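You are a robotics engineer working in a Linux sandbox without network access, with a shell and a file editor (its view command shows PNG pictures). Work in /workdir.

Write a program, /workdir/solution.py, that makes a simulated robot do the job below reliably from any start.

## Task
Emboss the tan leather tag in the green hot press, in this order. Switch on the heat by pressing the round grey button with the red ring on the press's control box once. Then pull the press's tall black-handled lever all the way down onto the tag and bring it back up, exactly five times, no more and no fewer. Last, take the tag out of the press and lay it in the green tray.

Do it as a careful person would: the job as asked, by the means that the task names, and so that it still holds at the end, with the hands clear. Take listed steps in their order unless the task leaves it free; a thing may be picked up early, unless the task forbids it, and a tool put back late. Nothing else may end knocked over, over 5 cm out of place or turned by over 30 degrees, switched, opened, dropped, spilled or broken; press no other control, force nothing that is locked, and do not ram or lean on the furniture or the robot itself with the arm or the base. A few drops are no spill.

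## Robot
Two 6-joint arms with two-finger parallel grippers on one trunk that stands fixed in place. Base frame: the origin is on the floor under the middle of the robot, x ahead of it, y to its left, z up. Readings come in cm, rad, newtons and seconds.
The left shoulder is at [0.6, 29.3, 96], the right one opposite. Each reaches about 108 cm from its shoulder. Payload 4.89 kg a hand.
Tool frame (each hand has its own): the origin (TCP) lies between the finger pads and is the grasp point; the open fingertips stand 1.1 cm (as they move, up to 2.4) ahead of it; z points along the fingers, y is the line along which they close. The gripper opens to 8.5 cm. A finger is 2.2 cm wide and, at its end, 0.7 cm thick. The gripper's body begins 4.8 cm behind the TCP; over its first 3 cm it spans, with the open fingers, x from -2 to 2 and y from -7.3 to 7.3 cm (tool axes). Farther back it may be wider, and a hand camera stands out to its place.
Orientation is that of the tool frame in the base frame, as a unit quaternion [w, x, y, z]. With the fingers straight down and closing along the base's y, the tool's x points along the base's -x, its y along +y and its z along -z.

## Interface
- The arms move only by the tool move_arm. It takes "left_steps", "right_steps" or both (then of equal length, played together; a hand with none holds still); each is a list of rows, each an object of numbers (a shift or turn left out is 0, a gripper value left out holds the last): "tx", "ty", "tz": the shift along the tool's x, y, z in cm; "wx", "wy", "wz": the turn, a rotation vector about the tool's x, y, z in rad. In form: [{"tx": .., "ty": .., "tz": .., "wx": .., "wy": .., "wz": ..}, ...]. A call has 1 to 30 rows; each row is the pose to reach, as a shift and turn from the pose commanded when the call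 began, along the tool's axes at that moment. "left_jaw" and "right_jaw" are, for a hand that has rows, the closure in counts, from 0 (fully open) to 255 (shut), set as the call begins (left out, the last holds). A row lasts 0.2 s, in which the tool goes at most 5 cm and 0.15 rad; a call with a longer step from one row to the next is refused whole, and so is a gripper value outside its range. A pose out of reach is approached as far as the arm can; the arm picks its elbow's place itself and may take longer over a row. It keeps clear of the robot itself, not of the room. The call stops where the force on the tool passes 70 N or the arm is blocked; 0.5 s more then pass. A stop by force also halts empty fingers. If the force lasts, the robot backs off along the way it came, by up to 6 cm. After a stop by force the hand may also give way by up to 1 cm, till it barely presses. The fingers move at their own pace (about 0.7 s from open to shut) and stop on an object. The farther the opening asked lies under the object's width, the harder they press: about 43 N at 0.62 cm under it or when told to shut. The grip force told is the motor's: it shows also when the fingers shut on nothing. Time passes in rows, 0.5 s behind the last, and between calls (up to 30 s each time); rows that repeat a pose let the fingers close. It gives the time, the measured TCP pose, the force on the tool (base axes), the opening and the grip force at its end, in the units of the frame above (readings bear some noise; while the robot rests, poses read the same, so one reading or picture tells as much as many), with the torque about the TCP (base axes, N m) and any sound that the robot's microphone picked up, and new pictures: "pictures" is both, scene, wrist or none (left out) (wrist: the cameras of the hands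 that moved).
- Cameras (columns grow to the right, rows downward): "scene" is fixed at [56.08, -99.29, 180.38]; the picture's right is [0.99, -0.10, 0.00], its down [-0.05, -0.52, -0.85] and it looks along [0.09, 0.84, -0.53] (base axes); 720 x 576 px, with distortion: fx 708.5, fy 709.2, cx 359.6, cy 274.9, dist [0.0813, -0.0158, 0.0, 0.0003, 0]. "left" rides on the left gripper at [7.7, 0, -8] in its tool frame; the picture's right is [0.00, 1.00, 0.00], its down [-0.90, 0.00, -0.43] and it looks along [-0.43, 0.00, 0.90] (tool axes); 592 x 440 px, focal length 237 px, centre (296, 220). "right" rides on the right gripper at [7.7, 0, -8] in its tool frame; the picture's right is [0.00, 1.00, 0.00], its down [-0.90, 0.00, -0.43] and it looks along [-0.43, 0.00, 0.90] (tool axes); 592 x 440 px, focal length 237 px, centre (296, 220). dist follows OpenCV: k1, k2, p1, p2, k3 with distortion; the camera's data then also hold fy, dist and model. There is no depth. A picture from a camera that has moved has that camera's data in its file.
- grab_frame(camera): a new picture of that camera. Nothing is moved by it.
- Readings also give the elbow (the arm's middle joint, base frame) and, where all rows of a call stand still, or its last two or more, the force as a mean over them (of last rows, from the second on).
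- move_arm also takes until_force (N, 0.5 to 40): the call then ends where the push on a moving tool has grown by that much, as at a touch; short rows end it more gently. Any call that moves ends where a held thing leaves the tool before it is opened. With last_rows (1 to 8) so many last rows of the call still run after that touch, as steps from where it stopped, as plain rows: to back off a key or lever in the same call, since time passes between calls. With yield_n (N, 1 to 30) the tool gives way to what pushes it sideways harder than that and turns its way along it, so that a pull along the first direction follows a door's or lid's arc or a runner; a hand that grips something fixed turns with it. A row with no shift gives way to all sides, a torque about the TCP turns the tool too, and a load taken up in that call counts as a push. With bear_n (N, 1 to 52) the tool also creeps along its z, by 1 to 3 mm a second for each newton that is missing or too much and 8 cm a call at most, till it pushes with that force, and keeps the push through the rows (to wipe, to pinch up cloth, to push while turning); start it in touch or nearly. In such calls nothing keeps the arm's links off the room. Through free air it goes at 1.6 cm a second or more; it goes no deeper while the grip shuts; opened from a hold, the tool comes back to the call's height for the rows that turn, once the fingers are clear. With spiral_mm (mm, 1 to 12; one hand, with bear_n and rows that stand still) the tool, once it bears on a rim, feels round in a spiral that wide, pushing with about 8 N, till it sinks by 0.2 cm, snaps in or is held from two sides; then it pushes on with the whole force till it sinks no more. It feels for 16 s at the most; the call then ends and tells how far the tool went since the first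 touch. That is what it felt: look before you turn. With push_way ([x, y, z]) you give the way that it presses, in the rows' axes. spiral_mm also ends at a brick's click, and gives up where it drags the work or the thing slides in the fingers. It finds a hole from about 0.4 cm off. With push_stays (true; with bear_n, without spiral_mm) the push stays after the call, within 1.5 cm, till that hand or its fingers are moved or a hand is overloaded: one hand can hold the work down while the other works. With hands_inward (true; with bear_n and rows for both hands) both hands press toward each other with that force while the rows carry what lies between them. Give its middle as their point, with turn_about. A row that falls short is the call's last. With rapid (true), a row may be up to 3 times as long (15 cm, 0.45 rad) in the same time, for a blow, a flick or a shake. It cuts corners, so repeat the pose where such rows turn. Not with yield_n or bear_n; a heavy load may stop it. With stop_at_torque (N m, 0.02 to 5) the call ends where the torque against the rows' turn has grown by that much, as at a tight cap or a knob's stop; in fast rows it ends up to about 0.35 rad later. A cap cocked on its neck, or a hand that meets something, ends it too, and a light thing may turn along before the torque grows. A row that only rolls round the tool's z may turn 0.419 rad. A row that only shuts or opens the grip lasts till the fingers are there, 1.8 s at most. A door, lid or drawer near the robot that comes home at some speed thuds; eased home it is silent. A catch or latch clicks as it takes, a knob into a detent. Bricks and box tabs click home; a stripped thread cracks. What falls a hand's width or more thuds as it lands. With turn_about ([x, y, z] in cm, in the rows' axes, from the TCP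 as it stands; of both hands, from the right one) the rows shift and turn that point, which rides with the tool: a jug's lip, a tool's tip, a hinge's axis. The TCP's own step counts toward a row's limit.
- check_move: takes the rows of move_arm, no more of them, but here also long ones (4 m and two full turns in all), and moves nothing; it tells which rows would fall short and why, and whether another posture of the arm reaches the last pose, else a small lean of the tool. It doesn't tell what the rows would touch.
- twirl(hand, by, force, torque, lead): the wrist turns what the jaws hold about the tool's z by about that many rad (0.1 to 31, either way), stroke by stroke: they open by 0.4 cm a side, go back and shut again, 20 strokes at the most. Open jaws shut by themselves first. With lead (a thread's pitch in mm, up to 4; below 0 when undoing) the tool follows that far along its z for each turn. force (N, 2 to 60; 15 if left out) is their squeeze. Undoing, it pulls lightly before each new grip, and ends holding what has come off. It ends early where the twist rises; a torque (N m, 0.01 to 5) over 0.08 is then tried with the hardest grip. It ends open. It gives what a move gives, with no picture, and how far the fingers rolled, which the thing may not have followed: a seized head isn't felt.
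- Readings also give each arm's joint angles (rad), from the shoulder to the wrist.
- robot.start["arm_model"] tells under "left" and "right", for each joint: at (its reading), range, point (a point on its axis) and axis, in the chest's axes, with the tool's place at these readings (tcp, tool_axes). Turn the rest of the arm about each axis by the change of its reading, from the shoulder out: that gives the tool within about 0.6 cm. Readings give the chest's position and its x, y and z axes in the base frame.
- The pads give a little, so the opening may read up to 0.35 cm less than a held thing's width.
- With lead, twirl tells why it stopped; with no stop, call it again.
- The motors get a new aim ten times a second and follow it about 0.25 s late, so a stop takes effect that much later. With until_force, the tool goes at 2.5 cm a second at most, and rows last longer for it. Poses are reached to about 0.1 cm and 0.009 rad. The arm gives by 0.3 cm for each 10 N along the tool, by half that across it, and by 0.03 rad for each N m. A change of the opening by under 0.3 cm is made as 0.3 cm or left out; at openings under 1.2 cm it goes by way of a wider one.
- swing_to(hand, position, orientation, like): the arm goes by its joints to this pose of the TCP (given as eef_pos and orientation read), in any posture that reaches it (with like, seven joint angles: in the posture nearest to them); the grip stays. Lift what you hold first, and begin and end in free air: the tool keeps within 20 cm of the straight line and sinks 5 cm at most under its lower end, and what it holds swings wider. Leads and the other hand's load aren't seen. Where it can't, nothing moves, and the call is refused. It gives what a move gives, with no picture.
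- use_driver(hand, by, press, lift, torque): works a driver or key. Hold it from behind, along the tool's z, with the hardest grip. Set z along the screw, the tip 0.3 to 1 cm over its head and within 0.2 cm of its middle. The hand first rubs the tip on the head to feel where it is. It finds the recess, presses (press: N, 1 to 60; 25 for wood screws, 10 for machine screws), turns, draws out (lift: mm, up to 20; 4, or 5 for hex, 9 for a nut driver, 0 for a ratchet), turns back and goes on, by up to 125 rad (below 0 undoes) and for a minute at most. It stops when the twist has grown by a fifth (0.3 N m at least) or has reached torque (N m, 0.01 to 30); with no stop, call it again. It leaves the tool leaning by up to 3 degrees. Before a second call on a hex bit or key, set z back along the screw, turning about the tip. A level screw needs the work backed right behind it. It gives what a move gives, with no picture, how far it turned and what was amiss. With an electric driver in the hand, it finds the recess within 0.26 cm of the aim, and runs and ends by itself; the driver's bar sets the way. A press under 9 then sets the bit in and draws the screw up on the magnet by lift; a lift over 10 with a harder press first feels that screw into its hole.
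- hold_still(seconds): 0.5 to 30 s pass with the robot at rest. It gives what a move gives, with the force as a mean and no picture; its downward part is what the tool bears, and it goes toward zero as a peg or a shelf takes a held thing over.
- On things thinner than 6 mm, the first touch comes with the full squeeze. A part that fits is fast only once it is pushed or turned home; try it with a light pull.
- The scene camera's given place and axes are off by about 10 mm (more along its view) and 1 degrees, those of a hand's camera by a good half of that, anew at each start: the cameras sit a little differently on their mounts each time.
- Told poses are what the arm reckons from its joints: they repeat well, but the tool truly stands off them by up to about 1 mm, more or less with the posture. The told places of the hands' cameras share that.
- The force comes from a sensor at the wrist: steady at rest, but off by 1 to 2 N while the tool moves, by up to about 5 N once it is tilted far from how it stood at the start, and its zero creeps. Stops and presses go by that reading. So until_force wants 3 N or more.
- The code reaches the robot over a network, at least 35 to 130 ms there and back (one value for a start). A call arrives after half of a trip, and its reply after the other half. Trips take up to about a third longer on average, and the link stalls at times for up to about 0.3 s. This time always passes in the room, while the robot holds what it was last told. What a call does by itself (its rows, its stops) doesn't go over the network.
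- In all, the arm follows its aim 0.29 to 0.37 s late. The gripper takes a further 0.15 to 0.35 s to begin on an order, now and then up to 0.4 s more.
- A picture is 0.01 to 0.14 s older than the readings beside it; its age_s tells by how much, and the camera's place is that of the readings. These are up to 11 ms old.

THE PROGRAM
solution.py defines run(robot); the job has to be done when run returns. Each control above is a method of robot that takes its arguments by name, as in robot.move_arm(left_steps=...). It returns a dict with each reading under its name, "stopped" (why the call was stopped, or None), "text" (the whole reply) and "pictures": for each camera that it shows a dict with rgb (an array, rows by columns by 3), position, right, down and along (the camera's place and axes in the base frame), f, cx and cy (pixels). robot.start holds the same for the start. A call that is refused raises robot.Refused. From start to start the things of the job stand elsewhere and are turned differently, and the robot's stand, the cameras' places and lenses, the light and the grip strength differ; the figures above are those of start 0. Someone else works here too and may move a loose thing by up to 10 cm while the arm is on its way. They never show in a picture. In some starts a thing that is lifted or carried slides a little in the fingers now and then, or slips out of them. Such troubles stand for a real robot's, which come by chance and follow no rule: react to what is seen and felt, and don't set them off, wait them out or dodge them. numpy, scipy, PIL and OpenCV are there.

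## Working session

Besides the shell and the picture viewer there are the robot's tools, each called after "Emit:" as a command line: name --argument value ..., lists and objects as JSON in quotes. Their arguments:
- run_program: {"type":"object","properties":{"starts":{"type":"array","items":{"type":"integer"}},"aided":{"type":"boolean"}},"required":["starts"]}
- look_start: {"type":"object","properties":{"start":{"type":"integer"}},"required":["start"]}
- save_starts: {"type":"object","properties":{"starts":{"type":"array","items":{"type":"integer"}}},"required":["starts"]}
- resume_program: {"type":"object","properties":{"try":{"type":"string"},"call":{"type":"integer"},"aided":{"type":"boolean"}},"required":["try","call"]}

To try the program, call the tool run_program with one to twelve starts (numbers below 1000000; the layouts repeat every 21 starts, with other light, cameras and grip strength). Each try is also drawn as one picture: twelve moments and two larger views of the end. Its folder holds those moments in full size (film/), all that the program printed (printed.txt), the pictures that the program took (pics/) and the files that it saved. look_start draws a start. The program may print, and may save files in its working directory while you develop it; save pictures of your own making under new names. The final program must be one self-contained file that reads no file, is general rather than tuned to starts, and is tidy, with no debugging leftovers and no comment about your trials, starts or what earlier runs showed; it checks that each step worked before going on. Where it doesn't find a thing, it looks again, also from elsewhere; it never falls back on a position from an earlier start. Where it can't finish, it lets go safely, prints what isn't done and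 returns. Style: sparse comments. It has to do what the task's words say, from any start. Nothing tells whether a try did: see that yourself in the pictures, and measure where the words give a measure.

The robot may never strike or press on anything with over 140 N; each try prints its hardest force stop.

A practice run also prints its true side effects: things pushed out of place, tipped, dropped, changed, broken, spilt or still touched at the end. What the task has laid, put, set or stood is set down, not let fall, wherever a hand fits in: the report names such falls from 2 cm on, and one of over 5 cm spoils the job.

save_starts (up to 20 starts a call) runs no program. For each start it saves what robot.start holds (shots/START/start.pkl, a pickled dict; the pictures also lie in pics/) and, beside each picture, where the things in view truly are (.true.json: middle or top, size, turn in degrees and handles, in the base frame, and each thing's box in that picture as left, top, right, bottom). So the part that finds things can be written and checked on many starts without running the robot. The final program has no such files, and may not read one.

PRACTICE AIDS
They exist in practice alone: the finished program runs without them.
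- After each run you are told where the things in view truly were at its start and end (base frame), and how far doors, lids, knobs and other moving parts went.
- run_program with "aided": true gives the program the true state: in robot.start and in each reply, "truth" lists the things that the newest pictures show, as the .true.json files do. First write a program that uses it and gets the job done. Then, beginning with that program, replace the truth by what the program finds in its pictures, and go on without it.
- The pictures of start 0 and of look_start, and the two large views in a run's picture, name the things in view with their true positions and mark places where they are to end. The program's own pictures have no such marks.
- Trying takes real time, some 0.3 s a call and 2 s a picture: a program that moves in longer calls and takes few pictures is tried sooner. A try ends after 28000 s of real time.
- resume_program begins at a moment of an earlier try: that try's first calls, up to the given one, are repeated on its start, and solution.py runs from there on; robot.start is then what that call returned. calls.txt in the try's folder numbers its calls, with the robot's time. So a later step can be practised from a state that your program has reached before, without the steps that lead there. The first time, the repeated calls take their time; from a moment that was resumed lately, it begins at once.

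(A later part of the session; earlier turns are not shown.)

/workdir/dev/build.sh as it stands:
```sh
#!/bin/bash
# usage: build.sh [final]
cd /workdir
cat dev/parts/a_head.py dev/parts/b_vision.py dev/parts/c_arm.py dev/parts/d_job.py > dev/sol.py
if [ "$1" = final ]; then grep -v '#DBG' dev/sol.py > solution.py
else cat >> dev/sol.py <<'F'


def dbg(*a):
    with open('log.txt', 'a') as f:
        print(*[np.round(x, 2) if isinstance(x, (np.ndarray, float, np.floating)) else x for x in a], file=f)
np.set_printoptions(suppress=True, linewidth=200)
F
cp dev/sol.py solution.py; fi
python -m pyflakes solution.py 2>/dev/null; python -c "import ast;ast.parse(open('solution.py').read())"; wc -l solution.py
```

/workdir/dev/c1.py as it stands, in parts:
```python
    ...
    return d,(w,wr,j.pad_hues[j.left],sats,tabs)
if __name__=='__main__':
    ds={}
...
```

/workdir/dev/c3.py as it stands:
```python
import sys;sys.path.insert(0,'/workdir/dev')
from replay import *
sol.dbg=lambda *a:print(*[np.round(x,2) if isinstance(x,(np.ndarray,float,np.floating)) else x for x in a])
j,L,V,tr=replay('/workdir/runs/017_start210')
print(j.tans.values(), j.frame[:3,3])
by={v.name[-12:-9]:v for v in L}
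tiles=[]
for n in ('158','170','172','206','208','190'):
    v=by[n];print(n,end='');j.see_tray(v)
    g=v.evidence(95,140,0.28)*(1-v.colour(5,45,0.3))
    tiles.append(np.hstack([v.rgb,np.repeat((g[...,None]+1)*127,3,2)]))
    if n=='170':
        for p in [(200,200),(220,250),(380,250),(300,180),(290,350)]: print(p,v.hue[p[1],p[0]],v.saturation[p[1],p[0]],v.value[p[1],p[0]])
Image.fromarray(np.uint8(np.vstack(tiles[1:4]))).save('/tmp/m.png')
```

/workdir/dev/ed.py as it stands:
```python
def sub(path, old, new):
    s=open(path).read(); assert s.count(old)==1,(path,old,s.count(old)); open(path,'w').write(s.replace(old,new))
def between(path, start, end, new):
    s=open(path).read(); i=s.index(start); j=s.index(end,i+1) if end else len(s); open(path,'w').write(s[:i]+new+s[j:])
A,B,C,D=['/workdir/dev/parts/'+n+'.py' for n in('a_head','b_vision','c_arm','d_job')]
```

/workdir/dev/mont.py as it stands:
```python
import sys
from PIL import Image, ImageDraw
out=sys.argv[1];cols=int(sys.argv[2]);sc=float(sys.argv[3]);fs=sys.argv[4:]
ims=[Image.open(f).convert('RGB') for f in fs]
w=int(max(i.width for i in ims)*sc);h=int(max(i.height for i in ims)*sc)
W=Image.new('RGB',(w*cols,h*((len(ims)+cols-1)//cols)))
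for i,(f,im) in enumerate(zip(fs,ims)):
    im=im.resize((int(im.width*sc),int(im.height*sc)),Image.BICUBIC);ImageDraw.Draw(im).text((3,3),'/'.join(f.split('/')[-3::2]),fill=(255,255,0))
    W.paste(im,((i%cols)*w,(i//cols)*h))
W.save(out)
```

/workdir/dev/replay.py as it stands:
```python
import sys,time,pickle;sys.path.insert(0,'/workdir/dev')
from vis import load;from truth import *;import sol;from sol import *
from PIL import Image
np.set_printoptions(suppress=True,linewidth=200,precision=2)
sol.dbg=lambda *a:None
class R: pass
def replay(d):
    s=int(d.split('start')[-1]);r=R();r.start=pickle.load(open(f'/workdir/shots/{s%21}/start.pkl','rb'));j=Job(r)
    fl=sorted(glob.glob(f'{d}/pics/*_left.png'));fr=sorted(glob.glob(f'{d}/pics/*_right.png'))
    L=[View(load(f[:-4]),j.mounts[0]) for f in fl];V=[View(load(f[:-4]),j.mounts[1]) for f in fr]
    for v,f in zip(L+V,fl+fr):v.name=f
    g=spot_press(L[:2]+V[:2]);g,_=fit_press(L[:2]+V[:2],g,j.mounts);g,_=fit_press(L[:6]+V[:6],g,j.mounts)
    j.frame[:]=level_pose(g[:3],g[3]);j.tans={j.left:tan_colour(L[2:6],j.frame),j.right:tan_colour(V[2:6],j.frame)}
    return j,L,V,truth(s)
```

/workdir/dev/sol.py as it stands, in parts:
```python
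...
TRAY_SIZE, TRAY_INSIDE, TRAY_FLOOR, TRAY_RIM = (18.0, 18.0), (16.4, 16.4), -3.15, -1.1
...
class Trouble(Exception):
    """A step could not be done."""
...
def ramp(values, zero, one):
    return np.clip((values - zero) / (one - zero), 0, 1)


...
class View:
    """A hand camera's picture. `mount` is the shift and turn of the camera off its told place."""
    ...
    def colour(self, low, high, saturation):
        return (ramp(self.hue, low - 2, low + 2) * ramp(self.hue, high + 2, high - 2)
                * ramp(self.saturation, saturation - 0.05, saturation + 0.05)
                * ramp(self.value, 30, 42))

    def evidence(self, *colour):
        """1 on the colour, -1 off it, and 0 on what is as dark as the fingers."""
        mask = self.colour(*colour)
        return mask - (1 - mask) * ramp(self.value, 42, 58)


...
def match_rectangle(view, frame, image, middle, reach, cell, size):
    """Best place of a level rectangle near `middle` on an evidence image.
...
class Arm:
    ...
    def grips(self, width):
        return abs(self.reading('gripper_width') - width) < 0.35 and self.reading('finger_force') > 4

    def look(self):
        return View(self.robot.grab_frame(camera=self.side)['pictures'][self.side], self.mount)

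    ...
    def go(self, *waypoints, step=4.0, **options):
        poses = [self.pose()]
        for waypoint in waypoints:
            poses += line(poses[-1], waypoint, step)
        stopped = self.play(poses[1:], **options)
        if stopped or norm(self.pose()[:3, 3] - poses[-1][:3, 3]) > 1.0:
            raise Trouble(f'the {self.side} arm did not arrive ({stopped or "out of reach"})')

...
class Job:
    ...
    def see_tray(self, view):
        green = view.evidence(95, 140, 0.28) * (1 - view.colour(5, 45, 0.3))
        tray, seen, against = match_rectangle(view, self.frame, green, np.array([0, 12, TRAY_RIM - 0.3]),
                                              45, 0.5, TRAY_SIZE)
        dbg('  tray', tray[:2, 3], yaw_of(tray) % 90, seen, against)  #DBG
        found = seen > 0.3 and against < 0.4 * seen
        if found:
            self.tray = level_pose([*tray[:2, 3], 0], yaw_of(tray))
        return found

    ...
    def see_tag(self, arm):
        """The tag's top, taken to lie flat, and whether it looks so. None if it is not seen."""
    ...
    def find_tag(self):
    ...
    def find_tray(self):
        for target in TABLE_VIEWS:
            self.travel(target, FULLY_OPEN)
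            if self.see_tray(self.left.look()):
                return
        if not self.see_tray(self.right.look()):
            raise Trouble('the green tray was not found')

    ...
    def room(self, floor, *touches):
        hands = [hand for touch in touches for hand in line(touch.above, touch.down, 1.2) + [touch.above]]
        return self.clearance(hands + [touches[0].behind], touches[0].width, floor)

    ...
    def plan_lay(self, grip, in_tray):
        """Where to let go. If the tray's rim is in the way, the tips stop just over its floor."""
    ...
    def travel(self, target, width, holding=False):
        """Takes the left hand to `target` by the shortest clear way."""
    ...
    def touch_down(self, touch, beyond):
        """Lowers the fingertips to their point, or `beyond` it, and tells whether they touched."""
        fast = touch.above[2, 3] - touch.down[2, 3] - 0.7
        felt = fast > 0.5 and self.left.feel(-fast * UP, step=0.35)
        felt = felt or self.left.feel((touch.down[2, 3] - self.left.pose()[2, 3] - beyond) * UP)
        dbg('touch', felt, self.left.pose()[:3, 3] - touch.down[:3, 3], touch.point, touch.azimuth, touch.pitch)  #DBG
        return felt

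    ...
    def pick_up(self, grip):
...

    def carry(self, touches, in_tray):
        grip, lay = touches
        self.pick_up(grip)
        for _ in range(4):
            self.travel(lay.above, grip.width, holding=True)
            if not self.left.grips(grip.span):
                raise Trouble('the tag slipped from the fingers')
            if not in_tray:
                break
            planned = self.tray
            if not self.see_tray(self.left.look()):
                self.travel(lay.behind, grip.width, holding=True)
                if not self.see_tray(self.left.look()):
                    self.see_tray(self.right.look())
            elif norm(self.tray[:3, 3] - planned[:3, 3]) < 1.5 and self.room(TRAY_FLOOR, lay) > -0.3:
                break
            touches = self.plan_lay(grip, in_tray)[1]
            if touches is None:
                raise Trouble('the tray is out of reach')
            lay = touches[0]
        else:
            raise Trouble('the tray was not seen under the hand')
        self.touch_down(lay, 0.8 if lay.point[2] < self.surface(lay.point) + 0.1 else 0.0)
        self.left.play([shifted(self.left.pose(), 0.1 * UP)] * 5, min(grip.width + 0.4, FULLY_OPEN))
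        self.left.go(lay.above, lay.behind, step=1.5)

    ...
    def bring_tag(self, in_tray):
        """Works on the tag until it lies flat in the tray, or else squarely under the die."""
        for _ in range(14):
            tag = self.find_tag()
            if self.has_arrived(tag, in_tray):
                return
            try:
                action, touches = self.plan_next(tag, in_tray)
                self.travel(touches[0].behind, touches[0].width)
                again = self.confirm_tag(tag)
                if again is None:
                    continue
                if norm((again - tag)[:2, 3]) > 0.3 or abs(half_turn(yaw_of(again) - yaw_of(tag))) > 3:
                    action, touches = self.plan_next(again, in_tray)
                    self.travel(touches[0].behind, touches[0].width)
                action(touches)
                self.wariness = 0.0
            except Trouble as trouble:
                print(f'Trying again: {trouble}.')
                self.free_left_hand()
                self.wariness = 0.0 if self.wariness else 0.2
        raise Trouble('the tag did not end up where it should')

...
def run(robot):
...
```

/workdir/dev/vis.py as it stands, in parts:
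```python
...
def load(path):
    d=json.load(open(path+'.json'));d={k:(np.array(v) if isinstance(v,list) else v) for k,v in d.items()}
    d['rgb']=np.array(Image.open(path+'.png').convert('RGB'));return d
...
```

View /tmp/m.png

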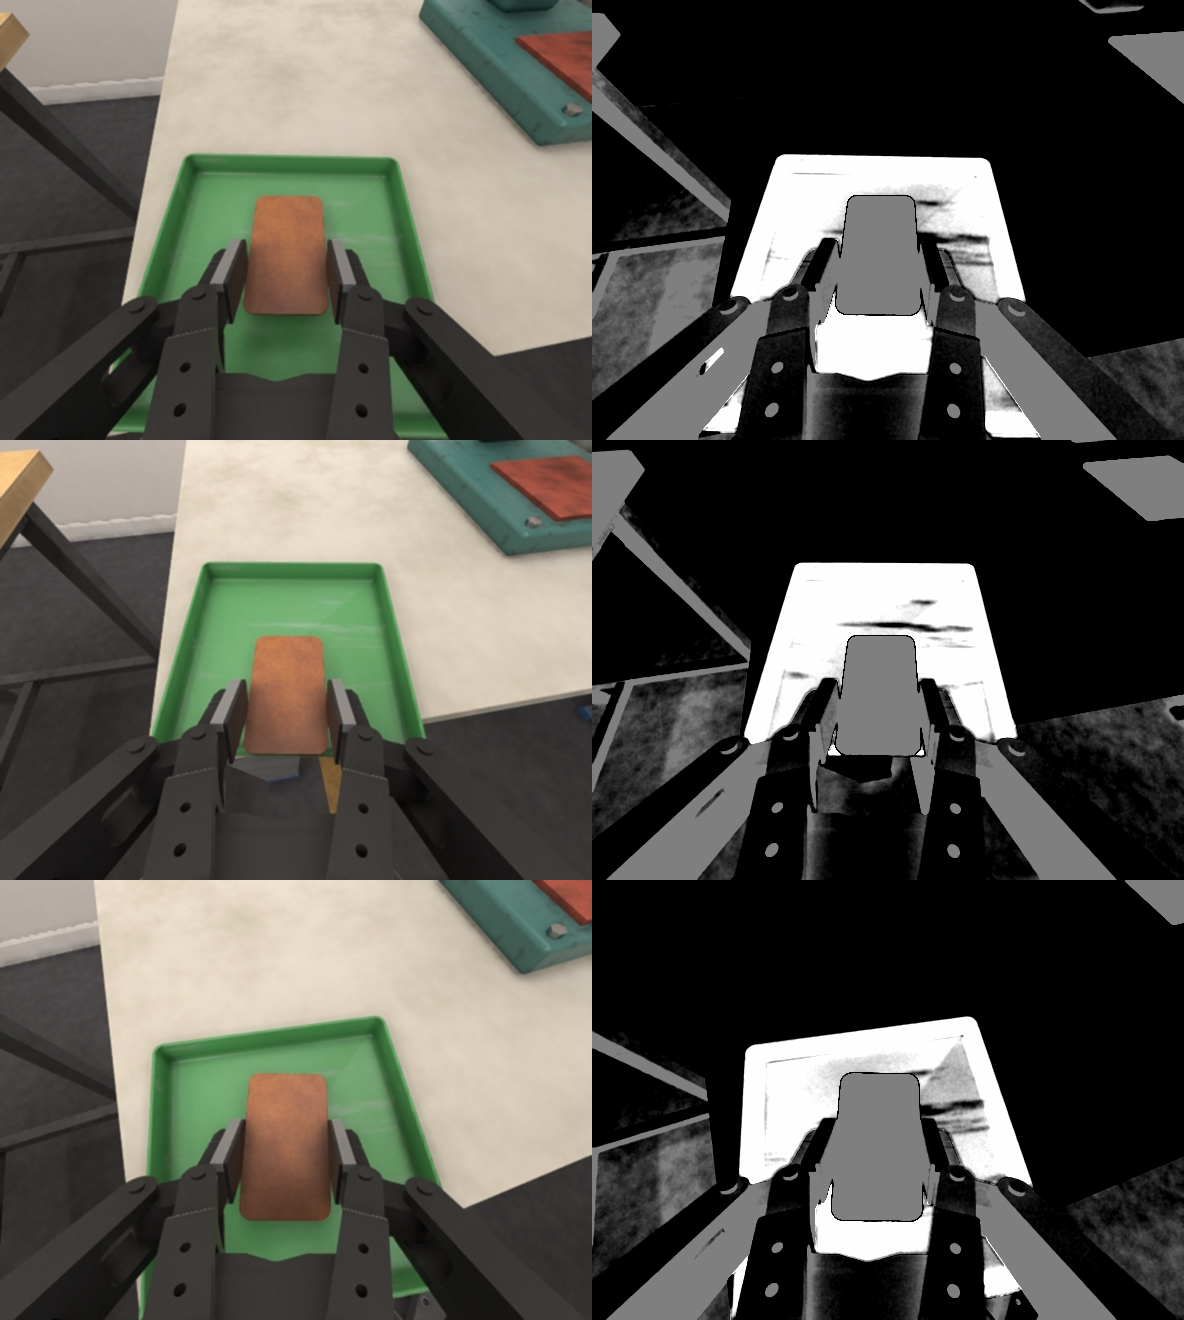

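```bash
cd /workdir && cp -r dev/parts dev/parts_v3 && cat > /tmp/e.py <<'E'
import sys;sys.path.insert(0,'/workdir/dev')
from ed import *
sub(B,'''        """1 on the colour, -1 off it, and 0 on what is as dark as the fingers."""
        mask = self.colour(*colour)
        return mask - (1 - mask) * ramp(self.value, 42, 58)
''','''        """1 on the colour, -1 off it, and 0 on what is dark or as grey as the hand."""
        mask, middle = self.colour(*colour), int(self.centre[0])
        palm = np.median(self.value[-20:, middle - 25:middle + 25])
        hand = ramp(self.saturation, 0.3, 0.2) * ramp(self.value, 1.6 * palm, 1.3 * palm)
        return mask - (1 - mask) * (1 - hand) * ramp(self.value, 42, 58)
''')
sub(D,'view.evidence(95, 140, 0.28)','view.evidence(95, 140, 0.23)')
between(D,'    def carry(self, touches, in_tray):','        self.touch_down(lay, 0.8','''    def hold_at(self, target, grip):
        self.travel(target, grip.width, holding=True)
        if not self.left.grips(grip.span):
            raise Trouble('the tag slipped from the fingers')

    def follow_tray(self, grip, lay):
        """Carries the tag over the tray, which may have been moved, and tells where to let go."""
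        for _ in range(4):
            planned = self.tray
            self.hold_at(lay.above, grip)
            seen = self.see_tray(self.left.look())
            if not seen:
                self.hold_at(lay.behind, grip)
                seen = self.see_tray(self.left.look()) or self.see_tray(self.right.look())
                self.hold_at(lay.above, grip)
            if seen and norm((self.tray - planned)[:3, 3]) < 1.5 and self.room(TRAY_FLOOR, lay) > -0.3:
                return lay
            touches = self.plan_lay(grip, in_tray=True)[1] if seen else None
            if touches is None:
                break
            lay = touches[0]
        self.hold_at(grip.above, grip)
        self.tray = None
        raise Trouble('the tray is out of sight or out of reach')

    def carry(self, touches, in_tray):
        grip, lay = touches
        self.pick_up(grip)
        if in_tray:
            lay = self.follow_tray(grip, lay)
        else:
            self.hold_at(lay.above, grip)
''')
sub(D,'''        for _ in range(14):
            tag = self.find_tag()
''','''        for _ in range(14):
            if in_tray and self.tray is None:
                self.find_tray()
            tag = self.find_tag()
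''')
E
python3 /tmp/e.py && bash dev/build.sh && cat > dev/c4.py <<'E'
import sys;sys.path.insert(0,'/workdir/dev')
from replay import *
from multiprocessing import Pool
def old(v,*c):
    m=v.colour(*c);return m-(1-m)*ramp(v.value,42,58)
def one(d):
    try: j,L,V,tr=replay(d)
    except Exception as e: return d,None
    out=[]
    for v in [L[1],L[2],L[5]]+L[-5:]:
        row=[v.name[-12:-9],np.median(v.value[-20:,270:320])]
        for ev,s in ((old,0.28),(View.evidence,0.23)):
            g=ev(v,95,140,s)*(1-v.colour(5,45,0.3))
            t,seen,ag=match_rectangle(v,j.frame,g,np.array([0,12,TRAY_RIM-0.3]),45,0.5,TRAY_SIZE)
            row+=[*t[:2,3],seen,ag]
        tg=[]
        for ev in (old,View.evidence):
            j.tan=lambda view,arm:ev(view,*j.tans[arm]);j.left.look=lambda:v;j.see_tray=lambda view:True
            rec=[];sol.dbg=lambda *a:rec.append(a);j.see_tag(j.left);a=rec[-1];tg+=[*a[1][:2],a[3],a[4]]
        out.append(row+tg)
    return d,out
if __name__=='__main__':
    ds=sorted(glob.glob('/workdir/runs/017_start*'))+sorted(glob.glob('/workdir/runs/009_start*'))+['/workdir/runs/013_start%d'%k for k in (44,61,66,60)]+['/workdir/runs/010_start46','/workdir/runs/011_start56','/workdir/runs/014_start70']
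    with Pool(2) as p: res=p.map(one,ds)
    pickle.dump(res,open('/tmp/c4.pkl','wb'))
E
OMP_NUM_THREADS=1 timeout 570 python3 dev/c4.py 2>&1 | grep -v Warn; cat > /tmp/p.py <<'E'
import pickle,numpy as np
np.set_printoptions(suppress=True,linewidth=200,precision=2)
res=pickle.load(open('/tmp/c4.pkl','rb'))
for d,o in res:
    if not o: print(d,'none');continue
    a=np.array([r[1:] for r in o],float)
    okO=(a[:,3]>.3)&(a[:,4]<.4*a[:,3]);okN=(a[:,7]>.3)&(a[:,8]<.4*a[:,7])
    ref=np.median(a[okN,5:7],0) if okN.any() else np.zeros(2)
    f=lambda x:'%.2f'%x.max() if len(x) else ' -- '
    both=(a[:,11]>.3)|(a[:,15]>.3)
    print(d.split('/')[-1].ljust(13),'palm %2.0f-%2.0f'%(a[:,0].min(),a[:,0].max()),''.join('01'[int(k)] for k in okO),''.join('01'[int(k)] for k in okN),'ratio',f((a[:,4]/a[:,3].clip(.01))[okN]),f((a[:,8]/a[:,7].clip(.01))[okN]),'err',f(np.abs(a[okO,1:3]-ref).max(1)),f(np.abs(a[okN,5:7]-ref).max(1)),'tagdiff',f(np.abs(a[both,9:11]-a[both,13:15]).max(1)),'against',f(a[both,12]),f(a[both,16]))
E
python3 /tmp/p.py
```

```text
1113 solution.py
017_start210  palm 48-69 10011111 10011111 ratio 0.25 0.06 err 0.89 0.19 tagdiff 0.01 against 0.38 0.39
017_start211  palm 34-57 10010011 11010011 ratio 0.41 0.07 err 0.47 1.14 tagdiff 0.13 against 0.10 0.08
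017_start212  palm 36-60 11010011 11010011 ratio 0.27 0.21 err 0.40 0.40 tagdiff 0.01 against 0.08 0.08
017_start213  palm 28-48 11010011 11010011 ratio 0.14 0.14 err 0.46 0.46 tagdiff 0.02 against 0.06 0.06
017_start214  palm 27-138 10010011 10010011 ratio 0.07 0.05 err 0.14 0.13 tagdiff 0.03 against 0.15 0.15
017_start215  palm 34-52 10010011 10010011 ratio 0.08 0.07 err 0.11 0.16 tagdiff 0.00 against 0.06 0.06
017_start216  palm 32-59 11111111 11111111 ratio 0.11 0.11 err 0.50 0.50 tagdiff 0.00 against 0.04 0.04
017_start217  palm 40-124 11010011 11010011 ratio 0.15 0.12 err 0.85 2.97 tagdiff 0.03 against 0.10 0.10
017_start218  palm 34-52 11010011 11010011 ratio 0.24 0.09 err 0.91 0.54 tagdiff 0.03 against 0.06 0.06
017_start219  palm 49-172 11000011 11000011 ratio 0.28 0.17 err 1.94 2.57 tagdiff 0.01 against 0.12 0.12
017_start220  palm 58-204 10010011 11010011 ratio 0.52 0.09 err 0.78 4.24 tagdiff 0.04 against 0.10 0.10
009_start12   palm 47-166 11010011 11010011 ratio 0.15 0.11 err 0.57 0.54 tagdiff 0.09 against 0.15 0.15
009_start16   palm 48-161 11010011 11010011 ratio 0.11 0.11 err 0.68 0.78 tagdiff 0.02 against 0.15 0.15
009_start17   palm 33-51 10010011 10010011 ratio 0.09 0.07 err 0.15 0.15 tagdiff 0.00 against 0.06 0.06
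009_start18   palm 33-52 11110111 11110111 ratio 0.19 0.20 err 2.80 2.83 tagdiff 0.01 against 0.10 0.10
009_start20   palm 48-173 11011011 11111011 ratio 0.27 0.05 err 1.20 2.37 tagdiff 0.05 against 0.16 0.16
009_start5    palm 54-97 10010011 11010011 ratio 0.92 0.19 err 0.23 0.32 tagdiff 0.02 against 0.10 0.10
009_start6    palm 35-50 11111111 11111111 ratio 0.12 0.12 err 0.50 0.50 tagdiff 0.00 against 0.02 0.02
013_start44   palm 40-140 11010111 11010111 ratio 0.15 0.14 err 2.51 2.40 tagdiff 0.06 against 0.15 0.15
013_start61   palm 45-134 11010111 11010111 ratio 0.11 0.10 err 0.87 1.04 tagdiff 0.03 against 0.15 0.15
013_start66   palm 29-50 11011111 11011111 ratio 0.10 0.10 err 0.52 0.52 tagdiff 0.02 against 0.17 0.17
013_start60   palm 38-138 11001111 11001111 ratio 0.18 0.21 err 1.30 1.12 tagdiff 0.03 against 0.04 0.00
010_start46   palm 18-169 10010011 10010011 ratio 0.08 0.06 err 1.28 1.67 tagdiff 0.03 against 0.04 0.04
011_start56   palm 36-71 11000011 11000011 ratio 0.28 0.18 err 0.24 0.21 tagdiff 0.12 against 0.12 0.14
014_start70   palm 57-93 11011111 11011111 ratio 0.10 0.12 err 1.04 1.07 tagdiff 0.04 against 0.26 0.21
```

```bash
cd /workdir && python3 - <<'E'
import pickle,subprocess
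res=pickle.load(open('/tmp/c4.pkl','rb'))
fs=[]
for d,o in res:
    r=max(o,key=lambda r:r[1])
    if r[1]>90: fs.append(f'{d}/pics/{r[0]}_left.png')
subprocess.run(['python3','dev/mont.py','/tmp/m.png','4','0.6']+fs[:12])
E
```

```text
(no output)
```

View /tmp/m.png

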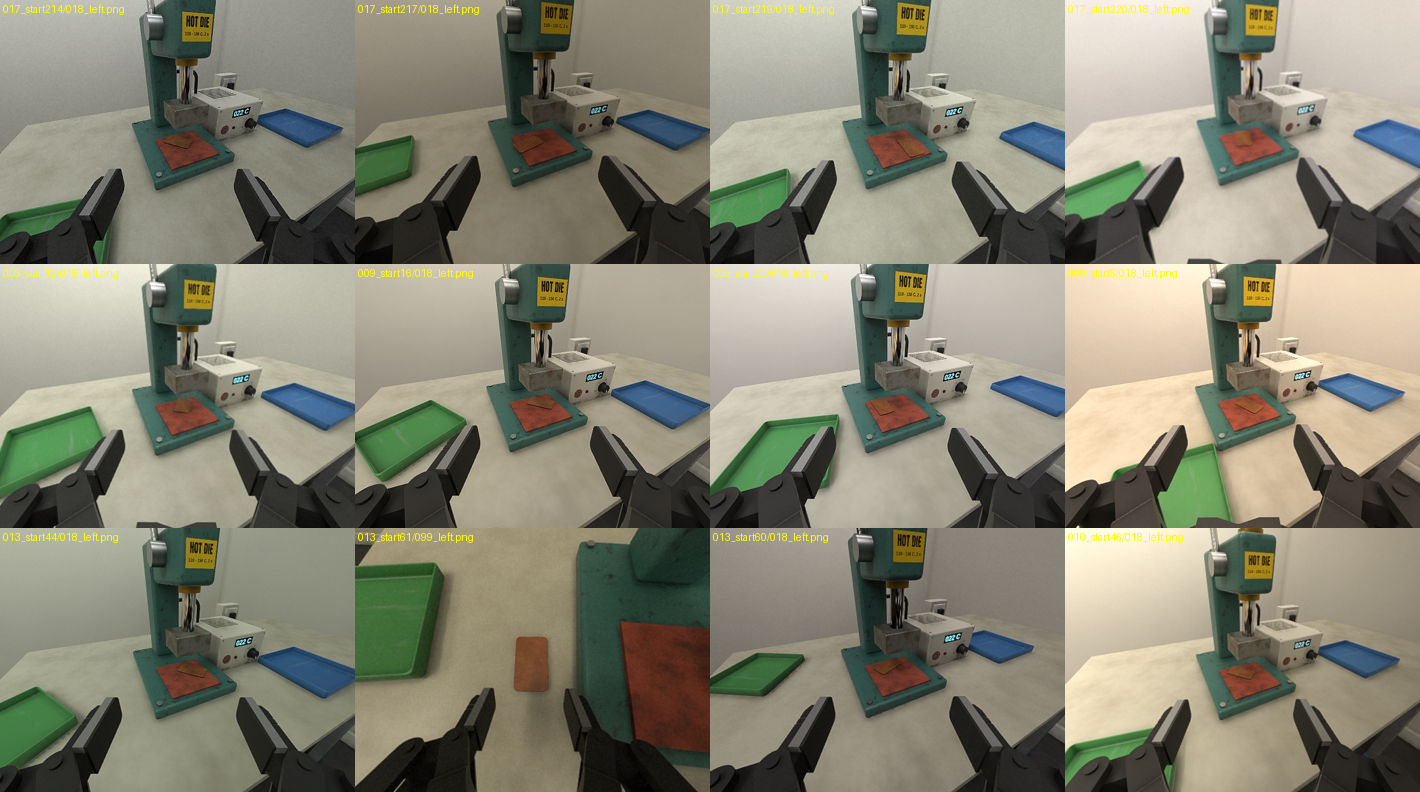

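```bash
cd /workdir && cat > /tmp/e.py <<'E'
import sys;sys.path.insert(0,'/workdir/dev')
from ed import *
sub(B,'''        mask, middle = self.colour(*colour), int(self.centre[0])
        palm = np.median(self.value[-20:, middle - 25:middle + 25])
        hand = ramp(self.saturation, 0.3, 0.2) * ramp(self.value, 1.6 * palm, 1.3 * palm)
''','''        mask = self.colour(*colour)
        hand = ramp(self.saturation, 0.3, 0.2) * ramp(self.value / np.percentile(self.value, 90), 0.46, 0.34)
''')
E
python3 /tmp/e.py && bash dev/build.sh && OMP_NUM_THREADS=1 timeout 570 python3 dev/c4.py 2>&1 | grep -v Warn; python3 /tmp/p.py; python3 dev/c3.py
```

```text
1112 solution.py
017_start210  palm 48-69 10011111 10011111 ratio 0.25 0.06 err 0.89 0.19 tagdiff 0.01 against 0.38 0.39
017_start211  palm 34-57 10010011 11010011 ratio 0.41 0.07 err 0.47 1.16 tagdiff 0.12 against 0.10 0.08
017_start212  palm 36-60 11010011 11010011 ratio 0.27 0.20 err 0.40 0.40 tagdiff 0.01 against 0.08 0.08
017_start213  palm 28-48 11010011 11010011 ratio 0.14 0.14 err 0.46 0.46 tagdiff 0.02 against 0.06 0.06
017_start214  palm 27-138 10010011 10010011 ratio 0.07 0.07 err 0.14 0.13 tagdiff 0.02 against 0.15 0.15
017_start215  palm 34-52 10010011 10010011 ratio 0.08 0.06 err 0.14 0.19 tagdiff 0.00 against 0.06 0.06
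017_start216  palm 32-59 11111111 11111111 ratio 0.11 0.11 err 0.50 0.50 tagdiff 0.01 against 0.04 0.04
017_start217  palm 40-124 11010011 11010011 ratio 0.15 0.15 err 0.88 0.87 tagdiff 0.02 against 0.10 0.10
017_start218  palm 34-52 11010011 11010011 ratio 0.24 0.09 err 0.91 0.54 tagdiff 0.04 against 0.06 0.06
017_start219  palm 49-172 11000011 11000011 ratio 0.28 0.17 err 1.81 0.38 tagdiff 0.06 against 0.12 0.12
017_start220  palm 58-204 10010011 11010011 ratio 0.52 0.09 err 0.77 0.87 tagdiff 0.02 against 0.10 0.10
009_start12   palm 47-166 11010011 11010011 ratio 0.15 0.11 err 0.56 0.59 tagdiff 0.02 against 0.15 0.15
009_start16   palm 48-161 11010011 11010011 ratio 0.11 0.12 err 0.68 0.68 tagdiff 0.01 against 0.15 0.15
009_start17   palm 33-51 10010011 10010011 ratio 0.09 0.06 err 0.15 0.15 tagdiff 0.03 against 0.06 0.06
009_start18   palm 33-52 11110111 11110111 ratio 0.19 0.20 err 2.81 2.83 tagdiff 0.01 against 0.10 0.10
009_start20   palm 48-173 11011011 11011011 ratio 0.27 0.13 err 1.35 1.47 tagdiff 0.02 against 0.16 0.16
009_start5    palm 54-97 10010011 11010011 ratio 0.92 0.19 err 0.23 0.36 tagdiff 0.02 against 0.10 0.10
009_start6    palm 35-50 11111111 11111111 ratio 0.12 0.12 err 0.50 0.50 tagdiff 0.00 against 0.02 0.02
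013_start44   palm 40-140 11010111 11010111 ratio 0.15 0.14 err 0.68 0.68 tagdiff 0.01 against 0.15 0.15
013_start61   palm 45-134 11010111 11010111 ratio 0.11 0.10 err 1.01 1.02 tagdiff 0.02 against 0.15 0.15
013_start66   palm 29-50 11011111 11011111 ratio 0.10 0.10 err 0.52 0.52 tagdiff 0.01 against 0.17 0.17
013_start60   palm 38-138 11001111 11001111 ratio 0.18 0.20 err 1.16 1.03 tagdiff 0.02 against 0.04 0.04
010_start46   palm 18-169 10010011 10010011 ratio 0.08 0.07 err 1.28 1.35 tagdiff 0.02 against 0.04 0.04
011_start56   palm 36-71 11000011 11000011 ratio 0.28 0.25 err 0.29 0.26 tagdiff 0.14 against 0.12 0.14
014_start70   palm 57-93 11011111 11011111 ratio 0.10 0.12 err 1.04 1.08 tagdiff 0.03 against 0.26 0.21
dict_values([(np.float32(15.628206), np.float32(34.128204), np.float32(0.34946114)), (np.float32(15.476676), np.float32(33.976677), np.float32(0.3448881))]) [81.97 -1.98 78.04]
158  tray [-16.25  37.75] 78.7 0.81 0.06
170  tray [-15.97  37.73] 79.41 0.53 0.04
(200, 200) 119.69943 0.36444876 148.33046
(220, 250) 111.62082 0.2748805 69.15474
(380, 250) 119.76294 0.32082507 151.48686
(300, 180) 120.9028 0.3511748 147.12242
(290, 350) 118.58356 0.39541736 102.00783
172  tray [-15.87  37.67] 79.7 0.72 0.04
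206  tray [-16.01  37.76] 78.7 0.47 0.04
208  tray [-15.97  37.61] 80.14 0.67 0.04
190  tray [-16.06  37.74] 79.12 0.89 0.03
```

```bash
cd /workdir && python3 dev/mont.py /tmp/m.png 5 0.55 $(ls runs/017_start219/pics/*_left.png | tail -10) && bash dev/build.sh final && grep -c -i 'dbg' solution.py; awk '{ if (length($0)>120) print FNR": "length($0) }' solution.py; cp solution.py dev/final_v4.py
```

```text
1093 solution.py
0
```

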